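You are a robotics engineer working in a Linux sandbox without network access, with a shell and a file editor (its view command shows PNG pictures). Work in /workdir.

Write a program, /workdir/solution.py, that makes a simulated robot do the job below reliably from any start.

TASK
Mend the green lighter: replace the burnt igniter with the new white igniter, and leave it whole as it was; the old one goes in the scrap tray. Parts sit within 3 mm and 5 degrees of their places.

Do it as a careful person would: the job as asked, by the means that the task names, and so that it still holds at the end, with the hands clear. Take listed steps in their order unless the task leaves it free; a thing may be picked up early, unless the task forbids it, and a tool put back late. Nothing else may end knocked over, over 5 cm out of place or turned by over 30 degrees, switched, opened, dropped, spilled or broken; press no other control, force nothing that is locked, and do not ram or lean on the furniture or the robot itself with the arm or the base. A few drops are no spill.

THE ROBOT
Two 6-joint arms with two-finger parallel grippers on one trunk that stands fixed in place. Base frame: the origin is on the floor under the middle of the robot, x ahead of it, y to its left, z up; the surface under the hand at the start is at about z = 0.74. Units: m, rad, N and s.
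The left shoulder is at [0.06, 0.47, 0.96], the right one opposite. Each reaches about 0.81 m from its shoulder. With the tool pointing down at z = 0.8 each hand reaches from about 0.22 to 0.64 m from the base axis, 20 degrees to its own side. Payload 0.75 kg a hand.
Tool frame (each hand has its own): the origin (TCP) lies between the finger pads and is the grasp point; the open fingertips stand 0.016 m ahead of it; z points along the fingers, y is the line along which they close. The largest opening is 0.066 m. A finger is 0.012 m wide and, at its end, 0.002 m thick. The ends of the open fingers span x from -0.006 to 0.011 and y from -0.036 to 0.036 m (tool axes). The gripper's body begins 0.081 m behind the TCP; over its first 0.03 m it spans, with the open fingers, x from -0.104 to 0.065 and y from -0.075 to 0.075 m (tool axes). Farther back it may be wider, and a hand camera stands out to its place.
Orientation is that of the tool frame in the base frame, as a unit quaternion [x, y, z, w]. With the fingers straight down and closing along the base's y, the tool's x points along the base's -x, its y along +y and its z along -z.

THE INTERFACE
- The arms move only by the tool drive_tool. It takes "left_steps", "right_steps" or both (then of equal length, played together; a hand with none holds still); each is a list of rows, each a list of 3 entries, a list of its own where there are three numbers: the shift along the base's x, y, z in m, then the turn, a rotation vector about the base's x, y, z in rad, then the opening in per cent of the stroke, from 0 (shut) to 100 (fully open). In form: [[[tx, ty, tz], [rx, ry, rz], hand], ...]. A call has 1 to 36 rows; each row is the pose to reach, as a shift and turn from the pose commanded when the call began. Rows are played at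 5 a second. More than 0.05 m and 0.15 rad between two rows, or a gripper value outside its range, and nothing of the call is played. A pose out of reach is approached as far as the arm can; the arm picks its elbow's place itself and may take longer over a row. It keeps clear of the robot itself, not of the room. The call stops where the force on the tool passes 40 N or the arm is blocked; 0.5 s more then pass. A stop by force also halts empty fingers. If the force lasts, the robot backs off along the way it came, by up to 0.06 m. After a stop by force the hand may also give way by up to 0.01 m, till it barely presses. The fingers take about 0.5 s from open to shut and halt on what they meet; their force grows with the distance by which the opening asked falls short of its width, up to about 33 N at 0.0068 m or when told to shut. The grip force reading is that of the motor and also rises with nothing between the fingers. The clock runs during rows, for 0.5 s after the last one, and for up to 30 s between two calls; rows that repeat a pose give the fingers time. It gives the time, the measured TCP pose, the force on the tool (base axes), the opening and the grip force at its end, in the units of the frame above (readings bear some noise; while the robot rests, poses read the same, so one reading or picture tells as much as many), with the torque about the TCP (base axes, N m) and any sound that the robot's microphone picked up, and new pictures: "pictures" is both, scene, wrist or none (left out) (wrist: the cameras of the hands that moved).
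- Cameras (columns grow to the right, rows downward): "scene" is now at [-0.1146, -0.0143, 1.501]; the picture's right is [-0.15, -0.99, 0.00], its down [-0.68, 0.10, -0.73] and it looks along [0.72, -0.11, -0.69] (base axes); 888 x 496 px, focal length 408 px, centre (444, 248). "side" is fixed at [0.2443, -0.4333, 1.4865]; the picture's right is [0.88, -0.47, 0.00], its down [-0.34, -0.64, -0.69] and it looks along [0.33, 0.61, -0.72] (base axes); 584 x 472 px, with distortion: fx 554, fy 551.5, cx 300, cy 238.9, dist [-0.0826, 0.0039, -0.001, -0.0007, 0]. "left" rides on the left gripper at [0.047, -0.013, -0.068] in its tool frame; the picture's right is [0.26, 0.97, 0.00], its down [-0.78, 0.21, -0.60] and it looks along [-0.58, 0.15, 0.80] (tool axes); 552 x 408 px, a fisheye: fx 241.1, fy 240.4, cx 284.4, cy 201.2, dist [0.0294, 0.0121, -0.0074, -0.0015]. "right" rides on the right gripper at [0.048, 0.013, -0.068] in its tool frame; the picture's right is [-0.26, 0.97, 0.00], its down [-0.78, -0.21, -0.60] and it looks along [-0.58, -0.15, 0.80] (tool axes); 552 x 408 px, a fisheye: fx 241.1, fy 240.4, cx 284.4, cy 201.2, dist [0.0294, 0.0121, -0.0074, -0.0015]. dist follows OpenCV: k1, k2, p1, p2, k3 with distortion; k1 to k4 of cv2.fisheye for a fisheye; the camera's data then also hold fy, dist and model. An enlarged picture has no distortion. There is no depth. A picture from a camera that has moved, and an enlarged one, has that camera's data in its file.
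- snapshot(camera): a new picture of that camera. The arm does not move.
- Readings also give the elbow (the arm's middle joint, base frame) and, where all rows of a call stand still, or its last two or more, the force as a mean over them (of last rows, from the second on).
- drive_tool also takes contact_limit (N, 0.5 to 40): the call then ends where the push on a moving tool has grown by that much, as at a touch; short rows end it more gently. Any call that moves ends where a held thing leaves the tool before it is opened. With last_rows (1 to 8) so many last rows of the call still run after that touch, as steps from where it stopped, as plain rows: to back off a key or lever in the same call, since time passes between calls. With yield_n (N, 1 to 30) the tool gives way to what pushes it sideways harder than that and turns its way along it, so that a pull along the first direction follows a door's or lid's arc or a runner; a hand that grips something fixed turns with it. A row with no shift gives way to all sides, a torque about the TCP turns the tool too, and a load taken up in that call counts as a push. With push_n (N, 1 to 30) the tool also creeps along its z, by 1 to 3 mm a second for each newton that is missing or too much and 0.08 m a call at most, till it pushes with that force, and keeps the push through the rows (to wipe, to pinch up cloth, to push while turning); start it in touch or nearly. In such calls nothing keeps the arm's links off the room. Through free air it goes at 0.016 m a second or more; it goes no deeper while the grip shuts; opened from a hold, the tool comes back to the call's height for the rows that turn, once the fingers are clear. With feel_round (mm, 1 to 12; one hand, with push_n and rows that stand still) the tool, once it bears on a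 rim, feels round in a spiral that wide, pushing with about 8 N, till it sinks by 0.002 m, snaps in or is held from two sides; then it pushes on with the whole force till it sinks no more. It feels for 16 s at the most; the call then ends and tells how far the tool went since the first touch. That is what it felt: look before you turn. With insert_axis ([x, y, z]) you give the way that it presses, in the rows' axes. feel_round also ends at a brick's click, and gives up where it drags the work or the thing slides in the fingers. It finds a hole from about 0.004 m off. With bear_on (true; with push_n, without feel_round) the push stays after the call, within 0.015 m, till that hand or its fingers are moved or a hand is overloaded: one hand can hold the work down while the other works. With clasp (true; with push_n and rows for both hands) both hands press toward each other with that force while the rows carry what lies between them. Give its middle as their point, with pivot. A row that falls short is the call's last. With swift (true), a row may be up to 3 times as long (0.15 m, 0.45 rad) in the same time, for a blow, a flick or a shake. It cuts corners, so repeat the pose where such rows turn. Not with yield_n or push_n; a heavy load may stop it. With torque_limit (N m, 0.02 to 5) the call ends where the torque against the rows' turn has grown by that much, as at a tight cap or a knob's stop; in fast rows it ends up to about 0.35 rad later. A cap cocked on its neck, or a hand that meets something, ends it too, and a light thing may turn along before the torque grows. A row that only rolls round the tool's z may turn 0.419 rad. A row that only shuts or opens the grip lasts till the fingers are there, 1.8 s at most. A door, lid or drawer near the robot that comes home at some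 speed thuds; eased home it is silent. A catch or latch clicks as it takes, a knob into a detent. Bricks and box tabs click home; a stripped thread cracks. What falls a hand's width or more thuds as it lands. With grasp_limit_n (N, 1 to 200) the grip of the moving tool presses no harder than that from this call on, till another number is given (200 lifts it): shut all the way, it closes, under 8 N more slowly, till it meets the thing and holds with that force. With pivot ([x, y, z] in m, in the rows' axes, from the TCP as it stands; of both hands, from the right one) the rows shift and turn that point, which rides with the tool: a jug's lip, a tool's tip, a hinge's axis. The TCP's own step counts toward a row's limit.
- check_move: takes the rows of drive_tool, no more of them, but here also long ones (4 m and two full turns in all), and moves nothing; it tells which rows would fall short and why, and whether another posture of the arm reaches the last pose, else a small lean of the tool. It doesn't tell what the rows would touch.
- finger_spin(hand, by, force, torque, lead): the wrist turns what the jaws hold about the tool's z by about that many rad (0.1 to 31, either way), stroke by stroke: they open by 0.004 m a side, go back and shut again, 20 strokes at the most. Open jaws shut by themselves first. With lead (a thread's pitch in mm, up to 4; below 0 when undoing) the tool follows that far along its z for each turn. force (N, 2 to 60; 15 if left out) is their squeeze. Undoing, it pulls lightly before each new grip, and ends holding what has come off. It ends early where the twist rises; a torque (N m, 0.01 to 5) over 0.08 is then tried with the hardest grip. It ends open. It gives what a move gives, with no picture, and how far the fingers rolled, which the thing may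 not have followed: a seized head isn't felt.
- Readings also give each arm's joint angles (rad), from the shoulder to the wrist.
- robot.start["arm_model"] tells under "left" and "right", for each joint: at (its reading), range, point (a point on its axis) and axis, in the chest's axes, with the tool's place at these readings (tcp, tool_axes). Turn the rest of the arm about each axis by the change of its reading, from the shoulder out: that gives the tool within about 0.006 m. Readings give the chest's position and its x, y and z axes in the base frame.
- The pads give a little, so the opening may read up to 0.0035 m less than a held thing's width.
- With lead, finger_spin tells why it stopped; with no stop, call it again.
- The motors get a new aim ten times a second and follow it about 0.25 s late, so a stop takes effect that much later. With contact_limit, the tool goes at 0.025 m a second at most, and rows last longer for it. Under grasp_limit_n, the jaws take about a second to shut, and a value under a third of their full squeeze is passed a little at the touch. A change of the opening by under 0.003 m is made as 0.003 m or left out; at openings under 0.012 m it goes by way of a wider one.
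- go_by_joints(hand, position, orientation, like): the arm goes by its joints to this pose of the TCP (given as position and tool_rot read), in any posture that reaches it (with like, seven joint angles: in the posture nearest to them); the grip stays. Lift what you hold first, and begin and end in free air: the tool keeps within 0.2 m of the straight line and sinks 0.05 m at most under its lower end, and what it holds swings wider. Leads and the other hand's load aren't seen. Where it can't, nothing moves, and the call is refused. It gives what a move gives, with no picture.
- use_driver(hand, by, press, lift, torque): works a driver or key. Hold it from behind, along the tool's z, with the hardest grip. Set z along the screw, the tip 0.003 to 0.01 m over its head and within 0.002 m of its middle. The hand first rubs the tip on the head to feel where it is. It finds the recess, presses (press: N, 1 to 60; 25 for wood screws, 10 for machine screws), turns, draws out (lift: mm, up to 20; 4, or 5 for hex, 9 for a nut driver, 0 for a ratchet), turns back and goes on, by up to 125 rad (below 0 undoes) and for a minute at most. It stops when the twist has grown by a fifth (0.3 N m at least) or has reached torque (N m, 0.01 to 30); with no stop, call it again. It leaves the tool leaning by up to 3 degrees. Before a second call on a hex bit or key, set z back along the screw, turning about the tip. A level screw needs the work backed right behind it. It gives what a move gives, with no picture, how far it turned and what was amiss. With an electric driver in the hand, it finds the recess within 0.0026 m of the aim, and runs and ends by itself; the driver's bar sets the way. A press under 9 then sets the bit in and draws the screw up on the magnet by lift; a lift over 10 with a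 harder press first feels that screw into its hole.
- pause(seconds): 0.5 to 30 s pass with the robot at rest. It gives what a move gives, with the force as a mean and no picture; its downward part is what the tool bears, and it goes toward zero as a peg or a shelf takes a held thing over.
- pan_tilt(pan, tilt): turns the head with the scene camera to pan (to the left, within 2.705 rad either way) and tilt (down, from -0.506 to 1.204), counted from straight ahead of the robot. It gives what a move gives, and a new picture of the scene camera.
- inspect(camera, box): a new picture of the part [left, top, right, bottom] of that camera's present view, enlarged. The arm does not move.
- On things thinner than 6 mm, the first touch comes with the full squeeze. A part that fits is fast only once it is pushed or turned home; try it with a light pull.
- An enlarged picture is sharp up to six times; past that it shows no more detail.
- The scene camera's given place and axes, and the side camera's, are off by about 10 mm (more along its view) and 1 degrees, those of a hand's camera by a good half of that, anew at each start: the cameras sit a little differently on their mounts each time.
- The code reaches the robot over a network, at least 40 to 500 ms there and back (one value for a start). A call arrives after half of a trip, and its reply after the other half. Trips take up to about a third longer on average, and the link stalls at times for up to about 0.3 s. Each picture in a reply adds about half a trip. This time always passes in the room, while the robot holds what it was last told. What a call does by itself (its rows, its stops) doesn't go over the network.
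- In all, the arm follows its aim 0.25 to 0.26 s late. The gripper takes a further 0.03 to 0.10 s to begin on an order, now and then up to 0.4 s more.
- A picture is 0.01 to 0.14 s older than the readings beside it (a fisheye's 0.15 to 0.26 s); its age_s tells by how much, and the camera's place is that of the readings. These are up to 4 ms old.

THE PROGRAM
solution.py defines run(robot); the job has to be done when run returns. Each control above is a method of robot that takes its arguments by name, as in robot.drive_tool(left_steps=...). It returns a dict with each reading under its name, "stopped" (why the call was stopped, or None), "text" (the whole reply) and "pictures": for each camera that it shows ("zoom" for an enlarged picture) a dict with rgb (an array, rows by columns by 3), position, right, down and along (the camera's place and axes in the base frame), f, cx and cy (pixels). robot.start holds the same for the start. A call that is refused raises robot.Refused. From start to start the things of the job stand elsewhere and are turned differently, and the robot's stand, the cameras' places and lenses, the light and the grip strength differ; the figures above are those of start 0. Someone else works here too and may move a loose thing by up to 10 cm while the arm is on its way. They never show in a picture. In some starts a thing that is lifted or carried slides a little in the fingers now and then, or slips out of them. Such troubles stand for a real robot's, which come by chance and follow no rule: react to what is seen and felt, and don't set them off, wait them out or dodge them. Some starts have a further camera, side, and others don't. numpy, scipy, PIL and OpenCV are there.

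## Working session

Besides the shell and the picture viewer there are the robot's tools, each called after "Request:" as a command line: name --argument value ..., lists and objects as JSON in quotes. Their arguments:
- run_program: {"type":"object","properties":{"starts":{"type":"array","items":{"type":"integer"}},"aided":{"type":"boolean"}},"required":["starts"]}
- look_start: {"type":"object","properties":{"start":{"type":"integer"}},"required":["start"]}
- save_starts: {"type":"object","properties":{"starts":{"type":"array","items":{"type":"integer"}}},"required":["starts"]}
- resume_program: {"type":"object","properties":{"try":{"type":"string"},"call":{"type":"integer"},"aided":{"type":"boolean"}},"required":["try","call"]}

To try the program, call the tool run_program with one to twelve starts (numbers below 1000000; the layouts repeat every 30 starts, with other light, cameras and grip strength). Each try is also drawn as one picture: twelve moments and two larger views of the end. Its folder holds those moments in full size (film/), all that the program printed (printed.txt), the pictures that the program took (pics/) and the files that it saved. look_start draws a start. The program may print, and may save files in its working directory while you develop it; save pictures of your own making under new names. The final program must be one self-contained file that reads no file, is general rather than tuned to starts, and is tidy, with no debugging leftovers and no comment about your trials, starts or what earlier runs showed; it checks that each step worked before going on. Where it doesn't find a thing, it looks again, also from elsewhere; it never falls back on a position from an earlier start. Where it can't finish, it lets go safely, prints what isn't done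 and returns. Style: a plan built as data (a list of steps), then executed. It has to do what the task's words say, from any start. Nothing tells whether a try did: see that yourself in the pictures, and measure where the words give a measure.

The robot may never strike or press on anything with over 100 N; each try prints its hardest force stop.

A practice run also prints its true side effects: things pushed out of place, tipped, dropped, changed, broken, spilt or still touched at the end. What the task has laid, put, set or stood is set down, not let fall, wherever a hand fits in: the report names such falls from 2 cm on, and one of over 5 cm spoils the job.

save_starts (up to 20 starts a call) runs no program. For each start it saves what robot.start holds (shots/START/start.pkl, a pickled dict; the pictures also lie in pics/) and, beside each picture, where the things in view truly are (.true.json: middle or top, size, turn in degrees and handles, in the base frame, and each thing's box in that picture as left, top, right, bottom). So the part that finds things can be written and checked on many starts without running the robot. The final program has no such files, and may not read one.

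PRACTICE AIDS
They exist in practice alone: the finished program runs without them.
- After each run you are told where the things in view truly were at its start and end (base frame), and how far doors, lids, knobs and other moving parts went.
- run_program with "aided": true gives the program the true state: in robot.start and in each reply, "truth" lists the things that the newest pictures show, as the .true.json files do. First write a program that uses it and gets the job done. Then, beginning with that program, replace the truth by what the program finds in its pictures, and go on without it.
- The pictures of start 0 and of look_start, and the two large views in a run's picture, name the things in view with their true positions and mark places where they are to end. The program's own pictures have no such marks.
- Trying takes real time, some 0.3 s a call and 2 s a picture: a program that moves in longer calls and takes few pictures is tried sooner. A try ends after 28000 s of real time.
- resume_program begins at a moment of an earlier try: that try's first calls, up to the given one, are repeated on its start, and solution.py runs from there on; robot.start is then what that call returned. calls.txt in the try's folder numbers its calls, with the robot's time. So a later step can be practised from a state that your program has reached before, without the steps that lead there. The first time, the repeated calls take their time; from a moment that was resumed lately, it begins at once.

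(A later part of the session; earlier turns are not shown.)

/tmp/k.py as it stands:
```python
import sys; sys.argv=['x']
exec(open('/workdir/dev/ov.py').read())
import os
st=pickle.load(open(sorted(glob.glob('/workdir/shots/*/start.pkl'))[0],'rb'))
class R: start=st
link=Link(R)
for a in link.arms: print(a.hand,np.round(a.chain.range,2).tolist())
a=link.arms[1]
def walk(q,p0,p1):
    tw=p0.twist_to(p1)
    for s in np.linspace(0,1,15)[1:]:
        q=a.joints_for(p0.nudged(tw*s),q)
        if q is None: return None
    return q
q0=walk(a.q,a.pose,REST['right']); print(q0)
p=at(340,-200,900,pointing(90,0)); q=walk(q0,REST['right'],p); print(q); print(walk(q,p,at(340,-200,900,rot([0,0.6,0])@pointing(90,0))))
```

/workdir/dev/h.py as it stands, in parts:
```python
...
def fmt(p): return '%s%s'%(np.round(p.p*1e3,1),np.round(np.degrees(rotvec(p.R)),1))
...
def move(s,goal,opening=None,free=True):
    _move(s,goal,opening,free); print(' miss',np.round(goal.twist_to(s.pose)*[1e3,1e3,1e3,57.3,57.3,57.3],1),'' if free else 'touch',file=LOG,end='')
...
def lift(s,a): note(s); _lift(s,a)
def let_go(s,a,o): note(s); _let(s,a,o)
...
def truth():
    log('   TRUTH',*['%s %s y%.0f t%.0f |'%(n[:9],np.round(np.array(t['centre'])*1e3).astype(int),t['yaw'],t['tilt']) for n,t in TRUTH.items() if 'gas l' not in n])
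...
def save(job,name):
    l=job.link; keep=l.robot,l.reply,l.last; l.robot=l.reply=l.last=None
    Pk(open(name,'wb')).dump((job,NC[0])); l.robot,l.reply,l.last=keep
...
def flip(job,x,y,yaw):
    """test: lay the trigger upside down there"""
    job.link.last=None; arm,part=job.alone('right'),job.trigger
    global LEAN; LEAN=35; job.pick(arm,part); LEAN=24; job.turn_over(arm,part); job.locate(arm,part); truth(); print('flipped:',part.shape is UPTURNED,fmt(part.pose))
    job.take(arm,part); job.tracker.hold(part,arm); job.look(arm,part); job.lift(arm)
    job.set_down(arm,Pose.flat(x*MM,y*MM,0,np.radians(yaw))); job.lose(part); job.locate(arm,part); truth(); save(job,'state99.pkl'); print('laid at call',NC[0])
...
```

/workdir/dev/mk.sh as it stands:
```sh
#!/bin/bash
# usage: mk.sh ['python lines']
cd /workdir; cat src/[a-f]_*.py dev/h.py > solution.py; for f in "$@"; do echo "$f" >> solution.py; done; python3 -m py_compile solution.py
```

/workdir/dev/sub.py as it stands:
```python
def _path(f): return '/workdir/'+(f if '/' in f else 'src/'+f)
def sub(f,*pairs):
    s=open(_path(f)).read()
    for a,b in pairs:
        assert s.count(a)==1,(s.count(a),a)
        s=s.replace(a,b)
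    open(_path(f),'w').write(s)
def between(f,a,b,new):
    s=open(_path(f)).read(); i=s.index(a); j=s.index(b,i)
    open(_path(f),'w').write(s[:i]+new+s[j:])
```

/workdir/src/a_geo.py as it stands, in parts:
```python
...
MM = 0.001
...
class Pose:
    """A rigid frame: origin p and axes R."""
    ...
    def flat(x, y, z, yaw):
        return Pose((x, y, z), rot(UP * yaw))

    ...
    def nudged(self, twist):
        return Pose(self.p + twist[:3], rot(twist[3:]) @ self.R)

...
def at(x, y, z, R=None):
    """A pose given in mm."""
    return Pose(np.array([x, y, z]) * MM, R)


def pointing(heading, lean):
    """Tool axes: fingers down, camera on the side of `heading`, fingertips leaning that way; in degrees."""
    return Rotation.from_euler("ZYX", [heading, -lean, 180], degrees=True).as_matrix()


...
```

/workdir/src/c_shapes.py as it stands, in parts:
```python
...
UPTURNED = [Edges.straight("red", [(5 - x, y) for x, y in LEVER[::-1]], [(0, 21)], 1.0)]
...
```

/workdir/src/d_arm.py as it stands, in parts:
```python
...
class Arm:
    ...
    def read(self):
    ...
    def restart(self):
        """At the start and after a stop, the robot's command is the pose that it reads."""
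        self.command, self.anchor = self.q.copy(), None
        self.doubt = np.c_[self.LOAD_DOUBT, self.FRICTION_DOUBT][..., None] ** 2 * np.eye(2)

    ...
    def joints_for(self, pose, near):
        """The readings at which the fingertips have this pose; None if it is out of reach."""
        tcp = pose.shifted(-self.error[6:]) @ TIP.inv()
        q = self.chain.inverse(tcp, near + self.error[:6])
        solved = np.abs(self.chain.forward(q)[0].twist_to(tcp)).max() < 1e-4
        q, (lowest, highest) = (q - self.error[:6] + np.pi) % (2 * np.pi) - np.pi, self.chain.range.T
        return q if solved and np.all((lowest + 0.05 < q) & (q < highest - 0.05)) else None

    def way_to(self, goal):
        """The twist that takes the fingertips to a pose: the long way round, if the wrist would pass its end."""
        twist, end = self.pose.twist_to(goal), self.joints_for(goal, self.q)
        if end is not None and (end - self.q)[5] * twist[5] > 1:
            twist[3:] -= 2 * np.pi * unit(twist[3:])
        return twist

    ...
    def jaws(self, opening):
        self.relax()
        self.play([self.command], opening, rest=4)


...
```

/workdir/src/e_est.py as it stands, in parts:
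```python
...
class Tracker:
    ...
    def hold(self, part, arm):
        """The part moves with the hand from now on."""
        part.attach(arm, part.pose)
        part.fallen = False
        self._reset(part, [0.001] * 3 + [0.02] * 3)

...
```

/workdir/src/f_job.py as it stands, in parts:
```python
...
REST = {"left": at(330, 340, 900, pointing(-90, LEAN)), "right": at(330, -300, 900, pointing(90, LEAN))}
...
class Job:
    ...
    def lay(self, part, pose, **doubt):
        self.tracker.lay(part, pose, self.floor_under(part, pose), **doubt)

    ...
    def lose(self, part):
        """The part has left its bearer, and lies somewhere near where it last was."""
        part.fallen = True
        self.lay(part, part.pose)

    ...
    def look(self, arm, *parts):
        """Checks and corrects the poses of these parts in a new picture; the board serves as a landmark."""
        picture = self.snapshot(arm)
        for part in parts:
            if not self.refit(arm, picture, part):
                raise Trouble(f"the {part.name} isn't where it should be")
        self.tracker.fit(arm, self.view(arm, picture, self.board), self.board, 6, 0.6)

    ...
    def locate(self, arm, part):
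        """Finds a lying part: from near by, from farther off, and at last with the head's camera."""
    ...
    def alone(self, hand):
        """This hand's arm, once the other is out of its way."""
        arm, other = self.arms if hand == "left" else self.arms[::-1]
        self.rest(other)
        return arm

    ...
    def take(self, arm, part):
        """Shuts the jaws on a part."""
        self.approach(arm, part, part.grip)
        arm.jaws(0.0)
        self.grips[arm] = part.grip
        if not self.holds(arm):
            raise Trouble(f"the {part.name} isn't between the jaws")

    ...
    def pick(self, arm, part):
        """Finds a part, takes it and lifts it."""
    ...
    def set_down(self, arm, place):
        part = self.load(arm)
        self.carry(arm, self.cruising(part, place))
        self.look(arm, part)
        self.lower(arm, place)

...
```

View /tmp/m.png

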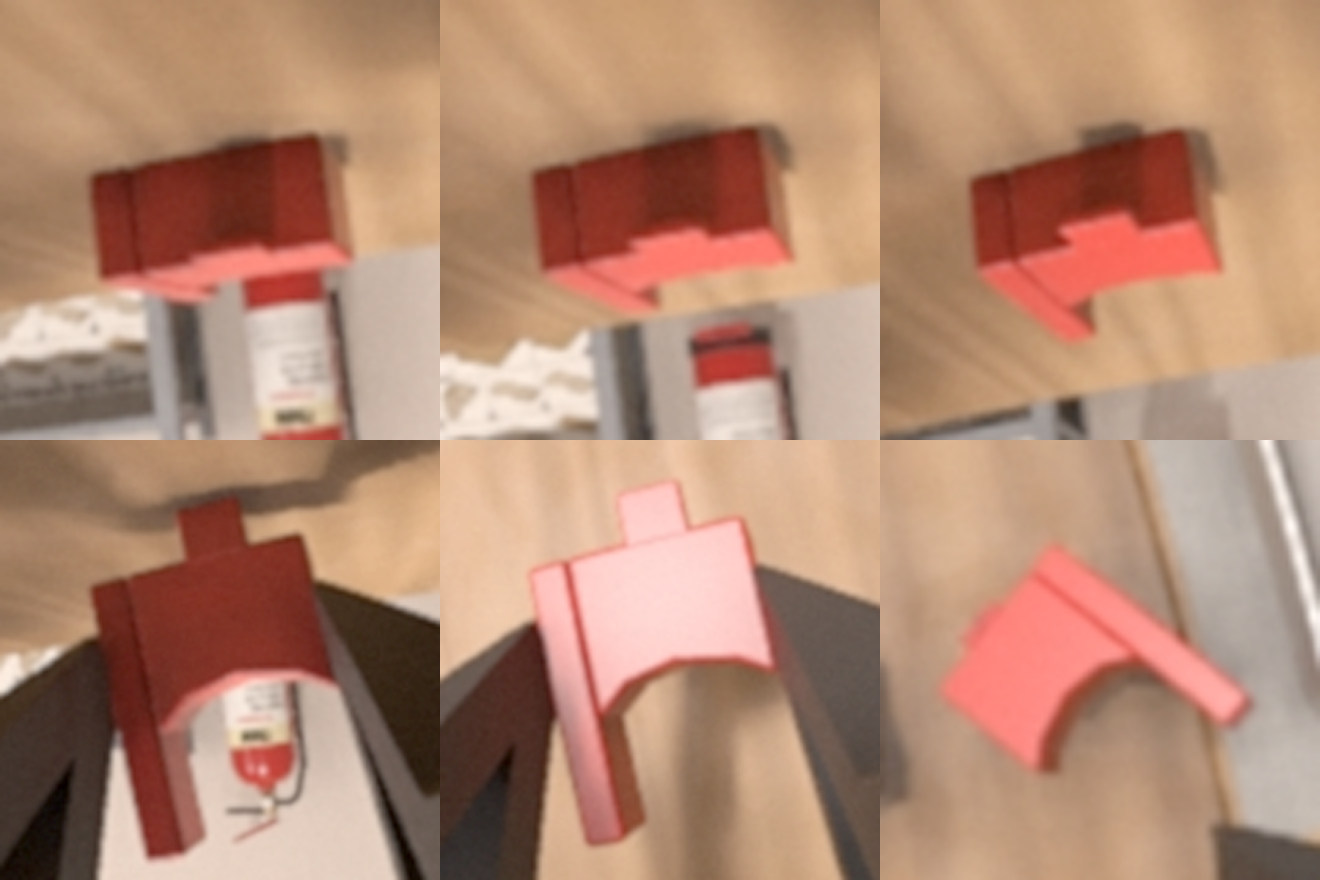

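```bash
cd /workdir; sed -n 236,241p runs/084_start96/calls.txt | cut -c1-150; grep -n -i "left the tool" runs/068_start38/calls.txt runs/068_start38/log.txt | cut -c1-140; cat >> dev/h.py <<'E'
def slipped(j,name,x,y):
    """test: go on just after a slip"""
    j.link.last=None
    for a in j.arms: a.read(); a.restart()
    part=getattr(j,name); j.lay(part,at(x,y,0)); part.fallen=True; j.let_go(j.right,12)
E
bash dev/mk.sh "RESUME=('084_start96',8)" 'LAST=8;FILM=True' 'def PATCH(j): slipped(j,"trigger",370,-180)'
```

```text
236 292.3 s drive_tool
237 293.9 s drive_tool
238 295.1 s drive_tool
239 297.1 s drive_tool
240 298.2 s drive_tool
241 299.3 s drive_tool
runs/068_start38/log.txt:354:  #245 t347 R n12 tip[356.8 -32.8 821.2] F[2 1 1] w0.0 stopped in row 11 (right hand): the held thing left the 
runs/068_start38/log.txt:356:!!! TROUBLE a move was stopped: stopped in row 11 (right hand): the held thing left the tool; the commanded pos
```

Request:
resume_program --try "084_start96" --call 238 --aided true

```text
start 96: the program ran to its end; ended at 374 s after 65 calls; force stops 0; side effects: gl shell was pushed out of place; picture: runs/092_start96/film.png
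truly, at the start (base frame, m): white igniter middle [0.485, 0.285, 0.757], turned -90.0 degrees; red trigger middle [0.574, 0.172, 0.764], turned -90.0 degrees; green case cover middle [0.572, 0.202, 0.771], turned -90.0 degrees; nose collar middle [0.565, 0.116, 0.764], turned 88.0 degrees; scrap tray top [0.485, -0.135, 0.755], turned -90.0 degrees; scrap tray middle [0.485, -0.135, 0.762], turned -90.0 degrees; gas lighter board middle [0.555, 0.12, 0.745], turned -90.0 degrees; green lighter middle [0.572, 0.146, 0.76], turned -90.0 degrees
truly, at the end (base frame, m): gas tank middle [0.32, 0.071, 0.752], turned -93.0 degrees; white igniter middle [0.331, 0.025, 0.755], turned -92.0 degrees; red trigger middle [0.326, -0.012, 0.753], turned -92.0 degrees; green case cover middle [0.372, 0.21, 0.746], turned -90.0 degrees; nose collar middle [0.313, -0.162, 0.752], turned -3.0 degrees; burnt igniter middle [0.484, -0.133, 0.761], turned -89.0 degrees; scrap tray top [0.485, -0.135, 0.755], turned -90.0 degrees; green lighter middle [0.322, -0.038, 0.749], turned -92.0 degrees; scrap tray middle [0.485, -0.135, 0.762], turned -90.0 degrees; gas lighter board middle [0.555, 0.12, 0.745], turned -90.0 degrees
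8@223 9@285 cpu 7
```

```bash
cd /workdir; grep -v "board r" runs/092_start96/log.txt | sed 's/ e\[[^]]*\]//' | cut -c1-200 | head -80
```

```text
  #221 t298 R n5 tip[369.6 -82.0 795.2] F[3 2 1] w29.8 
  #222 t299 R n2 tip[367.3 -81.1 795.6] F[-1 -3 -1] w29.8  miss [-2.3 0.9 -11.6 0.2 -0.0 1.3] touch
  #223 t300 R n2 tip[369.4 -85.5 796.4] F[-2 -1 -5] w29.8  miss [-0.2 -3.5 -18.9 -0.5 0.8 1.0] 
=== 8 fit the trigger (call 223)
  #224 t302 R n6 tip[373.3 -188.7 845.5] F[7 6 -4] w65.8  miss [0.8 1.0 0.5 0.4 0.1 -0.1] 
    seek trigger 0.90 [406.2 -134.2 734.0][0.0 0.0 42.5]
    fit[1] #225 R trigger r4 ok 0.95 n144 chi1 d[0.2 -1.1 2.8 0.8 -0.5 -1.5] tipd[0.0 0.1 -0.3] [406.4 -135.2 736.6][0.5 -0.8 41.1]
  #226 t307 R n9 tip[371.1 -11.2 836.5] F[-6 -9 1] w65.8  miss [0.6 -0.6 -6.0 -0.7 -0.1 0.1] 
    seek lighter 0.94 [369.1 -38.1 740.0][0.0 0.0 -1.2]
    fit[3] #227 R lighter r4 ok 0.99 n183 chi1 d[-0.7 -1.3 0.5 0.0 0.1 -0.8] tipd[0.1 0.0 -0.5] [368.5 -39.4 740.0][-0.0 0.0 -2.0]
  #228 t310 R n5 tip[358.2 -83.5 796.5] F[8 7 -4] w25.0  miss [-2.0 -0.4 -0.5 -0.1 0.5 -0.2] 
    fit[4] #229 R lighter r4 ok 0.99 n90 chi2 d[-0.6 -1.0 -1.3 -0.1 0.1 -0.2] tipd[0.4 0.5 1.2] [368.4 -39.7 740.0][0.0 0.0 -2.2]
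  #230 t312 R n3 tip[360.6 -83.5 775.9] F[1 2 4] w25.0  miss [1.2 -0.1 2.9 0.4 -0.2 -0.2] 
    fit[6] #231 R lighter r4 ok 0.99 n77 chi0 d[0.1 0.2 -0.2 -0.0 0.0 -0.2] tipd[-0.0 0.0 0.2] [368.0 -39.5 740.0][0.0 0.0 -2.4]
  #232 t313 R n2 tip[358.8 -83.9 759.5] F[-5 -5 4] w25.0  miss [-0.2 -0.6 -0.5 0.1 0.1 -0.2] 
  #233 t314 R n2 tip[358.6 -83.6 751.3] F[-4 -4 4] w25.0  miss [-0.5 -0.4 0.3 -0.2 -0.1 0.3] 
  #234 t315 R n2 tip[360.7 -82.0 749.0] F[-2 -1 3] w25.0  miss [1.6 1.2 2.0 0.3 -0.5 -0.1] 
    fit[8] #235 R lighter r4 ok 0.98 n60 chi1 d[0.0 0.1 -0.4 -0.0 0.0 0.1] tipd[0.0 0.1 0.4] [367.7 -39.3 740.0][0.0 0.0 -2.3]
  #236 t317 R n2 tip[360.8 -83.7 760.8] F[0 1 -6] w25.0  miss [1.7 -0.6 0.8 0.0 -0.3 0.0] 
  #237 t318 R n2 tip[359.9 -83.1 751.4] F[-3 -3 3] w25.0  miss [0.8 -0.1 0.4 0.1 -0.2 0.1] 
  #238 t319 R n2 tip[359.1 -83.1 748.3] F[-1 -1 4] w25.0  miss [-0.0 -0.1 1.3 0.1 -0.0 0.1] 
    fit[10] #239 R lighter r4 ok 0.98 n57 chi0 d[-0.1 0.2 -0.1 -0.0 0.0 0.1] tipd[-0.0 0.0 0.1] [367.6 -39.1 740.0][0.0 0.0 -2.2]
  #240 t320 R n2 tip[360.5 -81.5 762.2] F[5 5 -5] w25.0  miss [1.5 1.3 2.2 0.4 -0.4 -0.1] 
  #241 t322 R n2 tip[357.7 -82.9 750.4] F[0 -2 3] w25.0  miss [-1.3 -0.1 -0.6 -0.2 0.1 -0.2] 
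  #242 t323 R n2 tip[356.3 -83.7 745.3] F[-4 -4 4] w25.0  miss [-2.8 -0.8 -1.7 -0.4 0.4 0.2] 
    fit[12] #243 R lighter r4 ok 0.98 n53 chi0 d[0.0 0.2 -0.1 0.0 0.0 -0.1] tipd[-0.0 0.0 0.1] [367.6 -38.9 740.0][0.0 0.0 -2.4]
  #244 t324 R n2 tip[359.7 -81.2 761.0] F[0 0 -5] w25.0  miss [0.7 1.5 1.0 0.1 -0.2 -0.1] 
  #245 t325 R n2 tip[357.9 -83.7 750.3] F[2 1 3] w25.0  miss [-1.0 -1.1 -0.7 -0.0 0.2 -0.0] 
  #246 t326 R n2 tip[359.0 -82.3 747.0] F[-2 -4 3] w25.0  miss [0.0 0.3 0.0 0.1 0.1 -0.0] 
    fit[14] #247 R lighter r4 ok 0.98 n57 chi0 d[-0.2 -0.2 -0.1 -0.0 0.0 0.3] tipd[-0.0 0.0 0.1] [367.4 -39.0 740.0][0.0 0.0 -2.1]
  #248 t329 R n5 tip[359.3 -82.0 747.2] F[-5 -6 3] w9.7 
  #249 t330 R n3 tip[314.1 -81.4 747.4] F[6 6 -6] w9.7  miss [-0.2 -1.0 0.2 -0.3 0.1 0.1] touch
  #250 t332 R n5 tip[313.9 -80.7 747.6] F[2 2 0] w24.8 
  #251 t334 R n2 tip[314.6 -80.6 760.6] F[4 6 -6] w24.8  miss [0.7 0.1 1.0 0.1 -0.3 -0.0] touch
  #252 t335 R n3 tip[315.5 -81.6 792.6] F[-1 0 -5] w24.8  miss [1.6 -0.8 -0.4 0.2 -0.1 0.1] 
  #253 t337 R n6 tip[390.4 -148.2 849.2] F[1 1 -6] w65.7  miss [-1.2 1.3 1.7 -0.2 -0.0 -0.2] 
    seek trigger 0.81 [408.9 -136.6 734.0][0.0 0.0 39.3]
    fit[17] #254 R trigger r4 ok 0.90 n137 chi1 d[-0.6 -0.1 4.2 2.9 3.7 0.6] tipd[0.0 -0.0 -0.1] [408.4 -136.7 738.1][4.0 2.5 39.9]
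  #255 t342 R n8 tip[391.3 -114.2 804.2] F[-9 -6 2] w40.6  miss [-0.2 -2.0 -2.8 0.3 0.7 0.1] 
    fit[18] #256 R trigger r4 ok 1.00 n146 chi3 d[1.4 2.5 -2.0 1.5 -3.3 -0.6] tipd[-0.2 -0.6 1.0] [409.5 -134.8 737.1][4.4 -1.1 39.4]
  #257 t344 R n2 tip[390.9 -110.6 782.5] F[3 1 3] w40.6  miss [-0.4 0.0 1.0 0.0 0.3 0.3] 
    fit[20] #258 R trigger r4 ok 1.00 n152 chi2 d[0.0 -0.4 -0.5 -1.3 -0.4 0.1] tipd[-0.0 0.3 0.8] [408.9 -134.8 737.1][3.1 -1.1 39.6]
  #259 t345 R n2 tip[390.9 -110.1 767.4] F[-7 -6 3] w40.6  miss [0.1 0.3 -0.4 0.2 0.2 0.1] 
  #260 t346 R n2 tip[389.1 -109.5 758.1] F[0 -1 3] w40.6  miss [-1.7 0.9 -0.7 -0.1 0.1 0.2] touch
  #261 t347 R n2 tip[390.3 -110.6 754.4] F[0 0 3] w40.6  miss [-0.4 -0.2 -0.4 -0.1 0.1 -0.2] touch
    fit[22] #262 R trigger r4 ok 1.00 n152 chi2 d[-0.1 -0.5 -0.4 -1.1 -0.4 0.0] tipd[-0.0 0.3 0.6] [408.5 -135.0 737.1][1.9 -1.2 39.7]
  #263 t350 R n5 tip[390.1 -110.6 753.4] F[2 2 6] w29.8 
    fit[24] #264 R trigger(held) r4 ok 1.00 n117 chi1 d[-0.1 -0.5 -0.1 -0.8 -0.5 -0.2] tipd[0.0 0.0 0.0] [408.4 -135.6 736.7][0.9 -1.4 39.5]
  #265 t351 R n2 tip[391.6 -110.9 757.3] F[9 5 -5] w29.8  miss [1.4 -0.4 -0.1 -0.1 -0.3 -0.3] touch
  #266 t352 R n2 tip[392.2 -110.4 765.8] F[7 5 -6] w29.8  miss [2.0 0.1 0.3 0.1 -0.6 -0.2] touch
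  #267 t354 R n3 tip[391.2 -110.4 794.8] F[0 -1 -4] w29.8  miss [1.0 0.2 -0.9 0.1 -0.3 -0.3] 
  #268 t356 R n5 tip[356.9 -59.0 795.3] F[8 6 -4] w29.8  miss [-1.7 -0.5 0.1 -0.1 -0.3 0.3] 
  #269 t357 R n5 tip[327.3 -5.5 795.3] F[-4 -7 4] w29.8  miss [1.3 1.0 -0.2 -0.3 -0.3 -0.1] 
    seek lighter 0.91 [321.7 -35.6 740.0][0.0 0.0 -1.2]
    fit[27] #270 R lighter r4 ok 0.99 n132 chi3 d[-0.6 -1.0 2.1 0.1 0.1 -0.8] tipd[1.1 -0.4 -2.2] [322.2 -37.1 740.0][0.0 0.0 -2.1]
  #271 t359 R n2 tip[325.5 -5.6 795.7] F[6 8 -5] w29.8  miss [-0.1 0.7 0.2 0.2 -0.1 0.1] 
    fit[28] #272 R trigger(held) r4 ok 0.97 n113 chi0 d[0.1 -0.1 0.1 0.0 0.1 -0.0] tipd[0.0 0.0 0.0] [322.2 -36.5 779.2][0.2 -0.0 -2.0]
    fit[29] #272 R lighter r4 ok 0.99 n130 chi0 d[0.1 0.0 -0.2 0.0 -0.0 0.1] tipd[0.0 0.0 0.1] [322.3 -37.1 740.0][0.0 0.0 -2.0]
  #273 t361 R n3 tip[324.4 -7.8 772.8] F[2 2 3] w29.8  miss [-1.2 -1.7 -0.5 0.0 0.1 -0.2] 
    fit[31] #274 R trigger(held) r4 ok 1.00 n117 chi0 d[-0.1 -0.0 0.1 -0.3 0.1 -0.1] tipd[0.0 0.0 0.0] [321.0 -38.8 756.6][-0.3 0.2 -2.3]
    fit[32] #274 R lighter r4 ok 0.99 n112 chi0 d[-0.2 -0.3 -0.1 -0.0 0.0 -0.1] tipd[0.0 0.0 0.1] [322.2 -37.3 740.0][0.0 0.0 -2.1]
  #275 t362 R n2 tip[325.0 -7.3 763.9] F[-4 -7 2] w29.8  miss [-0.3 -0.9 -0.5 -0.3 0.1 -0.1] 
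  #276 t364 R n2 tip[325.6 -6.0 770.3] F[1 1 -6] w29.8  miss [0.2 0.3 0.9 -0.1 -0.0 0.0] 
  #277 t365 R n2 tip[326.7 -7.4 764.6] F[0 0 2] w29.8  miss [1.4 -1.0 0.2 0.2 0.0 -0.1] 
  #278 t366 R n2 tip[325.4 -5.6 768.5] F[2 1 -4] w29.8  miss [-0.0 0.8 -1.0 0.1 -0.0 -0.2] 
  #279 t367 R n2 tip[325.8 -5.8 765.1] F[-4 -4 4] w29.8  miss [0.4 0.5 0.7 0.3 -0.0 0.3] 
  #280 t368 R n2 tip[326.7 -4.5 757.9] F[-5 -8 6] w29.8  miss [1.4 1.8 3.0 0.4 -0.2 -0.1] touch
    fit[34] #281 R trigger(held) r4 ok 1.00 n116 chi0 d[-0.1 -0.3 0.4 -0.7 0.5 0.1] tipd[0.0 0.0 0.0] [323.3 -35.6 741.6][-0.3 0.2 -2.1]
    fit[35] #281 R lighter r4 ok 0.99 n112 chi1 d[0.4 0.9 -0.2 -0.0 -0.0 -0.0] tipd[-0.0 0.0 0.2] [322.5 -36.4 740.0][0.0 -0.0 -2.2]
   SEAT [0.8 0.9 1.7] [0.8 0.8 1.8][-0.3 0.2 0.1]
   TRUTH gas tank [319 71 752] y-93 t0 | white ign [331 25 755] y-92 t0 | red trigg [326 -13 754] y-92 t1 | green cas [372 210 746] y-90 t0 | nose coll [313 -162 752] y-3 t90 | burnt ign [484 -133 761
  #282 t371 R n5 tip[326.3 -4.5 758.0] F[-3 -3 -1] w40.9 
  #283 t372 R n2 tip[326.3 -4.8 770.9] F[2 2 -6] w40.9  miss [0.0 -0.3 0.8 -0.2 -0.0 -0.0] touch
  #284 t373 R n2 tip[326.8 -3.9 794.6] F[2 1 -6] w40.9  miss [0.5 0.6 1.6 0.2 -0.4 -0.1] 
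    fit[37] #285 R lighter r4 ok 0.99 n166 chi0 d[0.2 0.4 0.1 0.0 -0.0 0.0] tipd[-0.0 -0.1 -0.1] [322.7 -36.0 740.0][0.0 -0.0 -2.1]
    fit[38] #285 R trigger r4 ok 0.99 n151 chi1 d[0.4 1.2 0.3 -0.0 0.0 -0.4] tipd[-0.0 -0.3 -0.2] [322.9 -35.4 740.1][0.0 0.0 -2.5]
   TRUTH gas tank [320 71 752] y-93 t0 | white ign [331 25 755] y-92 t0 | red trigg [326 -12 753] y-92 t0 | green cas [372 210 746] y-90 t0 | nose coll [313 -162 752] y-3 t90 | burnt ign [484 -133 761
   off [0.1 0.8 0.1][0.0 0.0 -0.4]
```

```bash
cd /workdir; sed -i '$d' /tmp/k.py; cat >> /tmp/k.py <<'E'
for h in (90,120,150,180):
  for pos in ((370,-300,830),(400,-280,830)):
    p=at(*pos,pointing(h,0)); q=walk(q0,REST['right'],p); print(h,pos,[(l,walk(q,p,at(*pos,pointing(h,l))) is not None) for l in (-70,-85,-95,-110)])
E
python3 /tmp/k.py
```

```text
left [[-3.05, 3.05], [-1.82, 1.22], [0.03, 3.11], [-3.05, 3.05], [-1.83, 2.2], [-3.05, 3.05]]
right [[-3.05, 3.05], [-1.82, 1.22], [0.03, 3.11], [-3.05, 3.05], [-1.83, 2.2], [-3.05, 3.05]]
[ 0.2881 -0.0881  2.2537  0.5143  0.9177  1.553 ]
90 (370, -300, 830) [(-70, True), (-85, True), (-95, False), (-110, False)]
90 (400, -280, 830) [(-70, True), (-85, True), (-95, False), (-110, False)]
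120 (370, -300, 830) [(-70, True), (-85, True), (-95, True), (-110, True)]
120 (400, -280, 830) [(-70, True), (-85, True), (-95, True), (-110, True)]
150 (370, -300, 830) [(-70, True), (-85, True), (-95, False), (-110, False)]
150 (400, -280, 830) [(-70, True), (-85, True), (-95, True), (-110, True)]
180 (370, -300, 830) [(-70, False), (-85, False), (-95, False), (-110, False)]
180 (400, -280, 830) [(-70, True), (-85, False), (-95, False), (-110, False)]
```

```bash
cd /workdir; python3 - <<'E'
exec(open('/workdir/dev/sub.py').read())
between('dev/h.py','def flip(job','_turn=Job','''def flip(job,x,y,yaw):
    """test: lay the trigger upside down there"""
    global LEAN; job.link.last=None; arm,part=job.alone('right'),job.trigger
    for n in range(4):
        LEAN=35; job.pick(arm,part); LEAN=24
        arm.move(at(400,-280,840,pointing(120,20))); arm.move(at(400,-280,840,pointing(120,-105))); arm.move(at(400,-280,825,pointing(120,-105)))
        job.lose(part); job.grips.pop(arm); arm.jaws(0.05); arm.move(at(400,-280,850,pointing(120,0)))
        job.locate(arm,part); truth(); print('flipped:',part.shape is UPTURNED,fmt(part.pose))
        if part.shape is UPTURNED: break
    job.take(arm,part); job.tracker.hold(part,arm); job.look(arm,part); job.lift(arm)
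    job.set_down(arm,Pose.flat(x*MM,y*MM,0,np.radians(yaw))); job.lose(part); job.locate(arm,part); truth(); save(job,'state99.pkl'); print('laid at call',NC[0])
''')
E
bash dev/mk.sh "RESUME=('084_start96',8)" 'LAST=8;FILM=True' 'def PATCH(j): flip(j,400,-110,10)'
```

```text
(no output)
```

Request:
resume_program --try "084_start96" --call 220 --aided true

```text
start 96: the program crashed; ended at 391 s after 64 calls; force stops 0; side effects: gl shell was pushed out of place; gl trigger is still touched; picture: runs/093_start96/film.png
truly, at the start (base frame, m): white igniter middle [0.485, 0.285, 0.757], turned -90.0 degrees; red trigger middle [0.574, 0.172, 0.764], turned -90.0 degrees; green case cover middle [0.572, 0.202, 0.771], turned -90.0 degrees; nose collar middle [0.565, 0.116, 0.764], turned 88.0 degrees; scrap tray top [0.485, -0.135, 0.755], turned -90.0 degrees; scrap tray middle [0.485, -0.135, 0.762], turned -90.0 degrees; gas lighter board middle [0.555, 0.12, 0.745], turned -90.0 degrees; green lighter middle [0.572, 0.146, 0.76], turned -90.0 degrees
truly, at the end (base frame, m): gas tank middle [0.365, 0.068, 0.752], turned -93.0 degrees; white igniter middle [0.376, 0.023, 0.755], turned -92.0 degrees; red trigger middle [0.364, -0.159, 0.782], turned -133.0 degrees; green case cover middle [0.372, 0.21, 0.746], turned -90.0 degrees; nose collar middle [0.355, -0.163, 0.752], turned 1.0 degrees; burnt igniter middle [0.484, -0.133, 0.761], turned -89.0 degrees; scrap tray top [0.485, -0.135, 0.755], turned -90.0 degrees; scrap tray middle [0.485, -0.135, 0.762], turned -90.0 degrees; green lighter middle [0.367, -0.041, 0.749], turned -92.0 degrees; gas lighter board middle [0.555, 0.12, 0.745], turned -90.0 degrees
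flipped: False [347.8 -236.7 737.0][2.3 -3.5 -95.6]
flipped: True [330.7 -224.6 738.0][1.6 3.4 -131.9]
Traceback (most recent call last):
  File "solution.py", line 1479, in run
    _run(robot)
    ~~~~^^^^^^^
  File "solution.py", line 1421, in run
    PATCH(job); job.link.last=None; t0=time.process_time(); marks=[]
    ~~~~~^^^^^
  File "solution.py", line 1508, in PATCH
    def PATCH(j): flip(j,400,-110,10)
                  ~~~~^^^^^^^^^^^^^^^
  File "solution.py", line 1490, in flip
    job.set_down(arm,Pose.flat(x*MM,y*MM,0,np.radians(yaw))); job.lose(part); job.locate(arm,part); truth(); save(job,'state99.pkl'); print('laid at call',NC[0])
    ~~~~~~~~~~~~^^^^^^^^^^^^^^^^^^^^^^^^^^^^^^^^^^^^^^^^^^^^
  File "solution.py", line 999, in set_down
    self.lower(arm, place)
    ~~~~~~~~~~^^^^^^^^^^^^
  File "solution.py", line 974, in lower
    self.carry(arm, pose.raised(height))
    ~~~~~~~~~~^^^^^^^^^^^^^^^^^^^^^^^^^^
  File "solution.py", line 1454, in carry
    return _carry(s,arm,pose,free)
  File "solution.py", line 897, in carry
    arm.move(start.nudged(share * twist), free=free)
    ~~~~~~~~^^^^^^^^^^^^^^^^^^^^^^^^^^^^^^^^^^^^^^^^
  File "solution.py", line 1380, in move
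    _move(s,goal,opening,free); print(' miss',np.round(goal.twist_to(s.pose)*[1e3,1e3,1e3,57.3,57.3,57.3],1),'' if free else 'touch',file=LOG,end='')
    ~~~~~^^^^^^^^^^^^^^^^^^^^^
  File "solution.py", line 457, in move
    raise Trouble(f"the {self.hand} hand can't reach there")
<run_path>.Trouble: the right hand can't reach there
```

```bash
cd /workdir; grep -v "board r" runs/093_start96/log.txt | sed 's/ e\[[^]]*\]//' | sed -E 's/TRUTH.*(red trigg[^|]*).*/TRUTH \1/' | cut -c1-170 | tail -62
```

```text
  #229 t285 R n2 tip[371.7 -224.6 754.1] F[-5 -1 4] w40.6  miss [-0.0 -0.4 -0.4 0.1 -0.2 -0.2] 
  #230 t286 R n2 tip[370.9 -224.4 750.2] F[-5 -2 4] w40.6  miss [-0.8 -0.2 -0.3 -0.1 0.1 0.2] 
    fit[6] #231 R trigger r4 ok 0.96 n146 chi3 d[-0.6 0.2 -1.3 0.0 -0.0 -0.3] tipd[-0.1 -0.0 1.3] [368.8 -255.1 734.1][0.0 -0.0 -0.0]
  #232 t288 R n5 tip[371.2 -224.2 751.1] F[-5 -2 4] w29.7 
    fit[8] #233 R trigger(held) r4 ok 0.99 n117 chi1 d[0.5 0.8 -1.0 1.0 -0.3 -0.1] tipd[0.0 0.0 0.0] [369.3 -254.3 733.1][1.0 -0.3 -0.1]
  #234 t290 R n2 tip[373.2 -223.6 755.4] F[1 0 -5] w29.7  miss [2.0 0.6 0.3 0.1 -0.4 0.0] touch
  #235 t291 R n2 tip[373.0 -224.7 762.6] F[6 3 -7] w29.7  miss [1.8 -0.5 -0.5 -0.2 -0.5 -0.2] touch
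  #236 t292 R n3 tip[372.5 -223.4 797.0] F[-1 0 -5] w29.7  miss [1.3 0.8 -0.1 0.0 -0.2 0.3] 
  #237 t294 R n7 tip[399.1 -279.2 838.6] F[-9 -2 0] w29.7  miss [-0.9 0.8 -1.4 1.1 1.1 0.6] 
  #238 t300 R n22 tip[398.8 -283.9 837.6] F[-4 -6 6] w29.7  miss [-1.2 -3.9 -2.4 -2.5 2.3 0.4] 
  #239 t301 R n2 tip[400.0 -280.8 826.2] F[-4 -6 5] w29.7  miss [-0.0 -0.8 1.2 0.0 -0.2 -0.2] 
  #240 t303 R n5 tip[399.9 -280.9 826.1] F[0 0 -1] w49.6 
  #241 t308 R n18 tip[407.0 -272.8 858.6] F[0 1 -4] w49.6  miss [7.0 7.2 8.6 0.7 -0.6 -1.4] 
  #242 t310 R n7 tip[405.0 -331.0 848.3] F[9 2 -2] w65.7  miss [1.9 -1.0 3.3 -0.6 -0.7 -0.8] 
    seek trigger 0.83 [346.1 -235.1 734.0][-0.0 -0.0 -94.9]
    fit[11] #243 R trigger r4 ok 0.93 n141 chi1 d[2.5 -2.0 3.2 -0.9 -3.7 -0.8] tipd[-0.6 0.4 -0.3] [347.8 -236.7 737.0][2.3 -3.5 -95.6]
   TRUTH red trigg [367 -240 747] y176 t0 
  #244 t314 R n4 tip[371.3 -276.0 849.8] F[8 1 -2] w65.7  miss [-0.2 0.4 0.2 -0.1 0.1 -0.2] 
    seek trigger 0.53 [344.0 -231.9 734.0][-0.0 -0.0 -94.9]
    fit[13] #245 R trigger r4 ok 0.80 n122 chi3 d[2.4 -1.3 6.6 -1.4 -4.1 -1.0] tipd[-0.2 0.2 -0.3] [346.2 -232.9 740.3][2.3 -4.3 -95.9]
  #246 t324 R n36 tip[369.5 -252.7 808.9] F[5 7 -5] w40.6 
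  #247 t327 R n7 tip[371.8 -247.9 805.0] F[4 6 -4] w40.6  miss [-3.7 -9.7 -4.0 -3.2 3.4 -1.0] 
    fit[14] #248 R trigger r4 NO 0.32 n48 chi1 d[-0.0 0.0 0.0 -0.0 -0.0 -0.0] tipd[0.0 0.0 0.0] 
    fit[15] #248 R trigger r11 ok 0.93 n141 chi14 d[-6.3 -0.0 -6.2 0.9 4.1 2.0] tipd[2.2 1.6 4.5] [342.7 -231.1 738.4][0.2 -0.6 -93.9]
  #249 t328 R n3 tip[366.4 -239.0 776.2] F[0 1 3] w40.6  miss [-6.7 -1.7 -4.6 -0.6 1.8 0.3] 
    fit[17] #250 R trigger r4 ok 0.96 n146 chi1 d[0.6 0.1 -0.9 0.0 -0.1 -0.4] tipd[-0.1 -0.1 0.5] [343.0 -232.7 737.8][0.2 -0.3 -94.5]
  #251 t330 R n2 tip[370.5 -237.4 764.5] F[-3 -4 4] w40.6  miss [-2.7 1.3 -1.8 0.5 0.4 0.3] 
  #252 t331 R n2 tip[371.5 -237.8 757.5] F[-4 -3 4] w40.6  miss [-1.8 0.8 0.1 0.4 0.4 0.4] touch
  #253 t332 R n2 tip[371.1 -237.9 752.5] F[-3 -5 4] w40.6  miss [-2.1 0.8 -0.9 0.4 0.4 0.2] touch
    fit[19] #254 R trigger r4 ok 1.00 n152 chi7 d[0.3 0.5 -2.1 0.4 0.2 -0.1] tipd[0.2 0.0 1.6] [343.0 -233.2 736.4][0.3 0.4 -94.6]
  #255 t334 R n5 tip[371.7 -237.4 753.4] F[-2 -3 5] w29.8 
    fit[21] #256 R trigger(held) r4 ok 1.00 n119 chi1 d[0.5 1.0 -0.1 -0.5 0.5 0.2] tipd[0.0 0.0 0.0] [343.1 -233.0 735.6][-0.5 0.5 -94.4]
  #257 t336 R n2 tip[372.6 -234.3 759.0] F[0 0 -5] w29.8  miss [1.0 3.2 1.7 0.6 -0.0 0.2] touch
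  #258 t337 R n2 tip[370.6 -235.8 766.7] F[4 4 -6] w29.8  miss [-1.0 1.7 1.4 0.5 0.2 0.2] touch
  #259 t338 R n3 tip[375.5 -234.7 800.4] F[0 0 -6] w29.8  miss [3.9 2.8 3.6 0.1 -0.7 -0.0] 
  #260 t346 R n36 tip[395.9 -310.4 822.2] F[9 3 -2] w29.8 
  #261 t348 R n3 tip[393.9 -311.6 824.7] F[9 2 -3] w29.8  miss [-6.1 -31.6 -15.3 -9.3 0.8 -4.1] 
  #262 t352 R n20 tip[399.1 -285.4 834.5] F[-4 -5 5] w29.8  miss [-0.9 -5.4 -5.5 -2.2 2.4 0.2] 
  #263 t354 R n2 tip[399.9 -280.7 828.6] F[-6 -9 13] w29.8  miss [-0.1 -0.7 3.6 -0.4 -0.1 -0.2] 
  #264 t356 R n5 tip[399.9 -280.6 828.7] F[2 2 -2] w49.8 
  #265 t360 R n18 tip[408.2 -270.9 858.4] F[1 2 -4] w49.8  miss [8.2 9.1 8.4 0.9 -1.1 -1.6] 
  #266 t363 R n7 tip[404.0 -331.8 849.3] F[9 2 -2] w65.8  miss [0.6 -1.1 4.3 -0.4 -0.5 -0.7] 
    seek trigger 0.72 [329.8 -224.4 734.0][-0.0 -0.0 -130.9]
    fit[24] #267 R trigger r4 ok 0.86 n130 chi1 d[1.6 -0.0 4.6 3.1 -0.1 -1.0] tipd[-0.6 0.0 -0.6] [330.7 -224.6 738.0][1.6 3.4 -131.9]
   TRUTH red trigg [346 -247 747] y139 t180 
  #268 t373 R n36 tip[347.9 -256.7 799.4] F[6 7 -4] w40.8 
  #269 t374 R n2 tip[347.5 -254.3 797.9] F[5 6 -4] w40.8  miss [-4.6 -6.3 -5.4 -2.3 4.5 -0.7] 
    fit[25] #270 R trigger r4 ok 0.85 n129 chi1 d[-2.0 -0.9 -2.0 -0.6 0.2 0.4] tipd[0.9 0.3 0.9] [329.7 -225.2 736.8][1.2 2.7 -131.4]
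  #271 t376 R n2 tip[348.2 -250.5 776.0] F[2 2 3] w40.8  miss [-3.1 -1.0 -1.6 0.3 0.8 0.2] 
    fit[27] #272 R trigger r4 ok 0.84 n128 chi0 d[0.1 -0.2 0.2 -0.3 -0.2 0.2] tipd[-0.0 0.0 -0.2] [329.6 -226.8 736.0][1.3 2.3 -130.9]
  #273 t377 R n2 tip[351.0 -249.5 764.1] F[-3 -6 4] w40.8  miss [-0.2 0.0 -0.3 0.1 -0.1 0.4] 
  #274 t378 R n2 tip[351.2 -248.8 755.6] F[-4 -4 4] w40.8  miss [-0.0 0.8 0.2 0.0 0.2 -0.2] touch
  #275 t380 R n2 tip[350.5 -250.0 750.7] F[0 2 3] w40.8  miss [-0.7 -0.4 -0.8 -0.0 0.3 -0.3] touch
    fit[29] #276 R trigger r4 ok 0.84 n126 chi1 d[0.2 0.2 -0.6 -0.1 0.3 0.3] tipd[0.0 -0.0 0.3] [329.7 -226.6 735.5][0.9 2.3 -130.6]
  #277 t382 R n5 tip[350.5 -250.2 749.7] F[-2 -1 6] w29.8 
    fit[31] #278 R trigger(held) r4 ok 0.79 n86 chi2 d[-0.9 -1.1 -0.5 0.3 -0.1 -0.2] tipd[0.0 0.0 0.0] [328.9 -227.6 734.1][1.1 2.7 -130.8]
  #279 t383 R n2 tip[350.4 -249.2 753.6] F[4 5 -6] w29.8  miss [-0.1 0.9 -0.1 0.3 0.1 0.2] touch
  #280 t384 R n2 tip[350.3 -248.8 761.4] F[4 6 -6] w29.8  miss [-0.3 1.2 -0.3 0.4 0.2 0.3] touch
  #281 t386 R n3 tip[350.8 -249.0 793.6] F[4 4 -6] w29.8  miss [0.3 1.0 -0.9 0.4 -0.2 0.1] 
  #282 t389 R n13 tip[361.6 -163.5 790.1] F[-4 -3 2] w29.8  miss [-12.4 0.7 -4.4 -1.4 2.3 0.4] 
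  #283 t391 R n13 tip[368.1 -154.6 783.1] F[-4 -3 3] w29.8  miss [-29.0 -75.3 -12.4 -5.3 0.9 -53.0] 
    fit[33] #284 R trigger(held) r4 ok 0.73 n80 chi1 d[0.1 0.1 0.8 0.6 -0.4 -0.0] tipd[0.0 0.0 0.0] [344.6 -176.3 770.2][-4.4 1.1 -43.1]
```

```bash
cd /workdir; sed -i '/^for h in (90,120/,$d' /tmp/k.py; cp /tmp/k.py /tmp/k0.py; cat >> /tmp/k.py <<'E'
def go(goal):
    s,t=a.pose,a.way_to(goal); q=a.q; n=int(np.linalg.norm(t[3:])/0.11)+5
    print('twist',t[3:],'end',a.joints_for(goal,a.q))
    for i in range(1,n+1):
        q=a.joints_for(s.nudged(t*i/n),q)
        if q is None: print('fail',i,n); return
        if i%6==0: print('    ',q)
    a.q=q; print(' ->',q)
a.q=q0
go(at(405,-331,850,pointing(90,24))); go(at(350,-250,795,pointing(319,35))); go(at(397,-80,795,pointing(100,35)))
E
python3 /tmp/k.py; sed -n 280,290p runs/093_start96/calls.txt;  grep -E "^  #28[23]" runs/093_start96/log.txt
```

```text
left [[-3.05, 3.05], [-1.82, 1.22], [0.03, 3.11], [-3.05, 3.05], [-1.83, 2.2], [-3.05, 3.05]]
right [[-3.05, 3.05], [-1.82, 1.22], [0.03, 3.11], [-3.05, 3.05], [-1.83, 2.2], [-3.05, 3.05]]
[ 0.2881 -0.0881  2.2537  0.5143  0.9177  1.553 ]
twist [-0.  0.  0.] end [0.141  0.2088 2.0703 0.5512 0.8794 1.3505]
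 -> [0.141  0.2088 2.0703 0.5512 0.8794 1.3506]
twist [-0.1742  0.3823  3.9704] end [ 0.9991  0.4255  2.0646 -0.7911  0.9259 -0.8503]
     [0.2081 0.3696 1.8445 0.3929 1.1688 1.0101]
     [0.3325 0.509  1.6482 0.2137 1.391  0.6816]
     [0.4857 0.6018 1.534  0.0184 1.5151 0.3338]
     [ 0.648   0.6302  1.5387 -0.1865  1.5131 -0.0216]
     [ 0.8031  0.5943  1.662  -0.3891  1.3858 -0.3526]
     [ 0.9318  0.5119  1.8672 -0.595   1.1621 -0.6411]
 -> [ 0.9991  0.4255  2.0646 -0.7911  0.9259 -0.8503]
twist [0.     0.     2.4609] end [ 0.6384  0.619   1.6799 -2.2793 -0.7428 -1.7332]
     [ 1.0078  0.3644  2.1851 -1.0941  0.6394 -1.0429]
     [ 0.9103  0.3359  2.2413 -1.5031  0.2963 -1.1934]
     [0.7591 0.381  2.1522 1.5373 0.0951 1.4673]
     [0.6565 0.5175 1.8819 1.0088 0.5168 1.4811]
 -> [0.6383 0.6193 1.6792 0.8619 0.7431 1.4088]
280 384.5 s drive_tool
281 385.9 s drive_tool
282 389.2 s drive_tool
283 390.8 s drive_tool
284 391.0 s snapshot
  #282 t389 R n13 tip[361.6 -163.5 790.1] F[-4 -3 2] w29.8  e[-14 34 9 -365 -32 357] miss [-12.4 0.7 -4.4 -1.4 2.3 0.4] 
  #283 t391 R n13 tip[368.1 -154.6 783.1] F[-4 -3 3] w29.8  e[-174 283 -489 570 633 4862] miss [-29.0 -75.3 -12.4 -5.3 0.9 -53.0] 
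```

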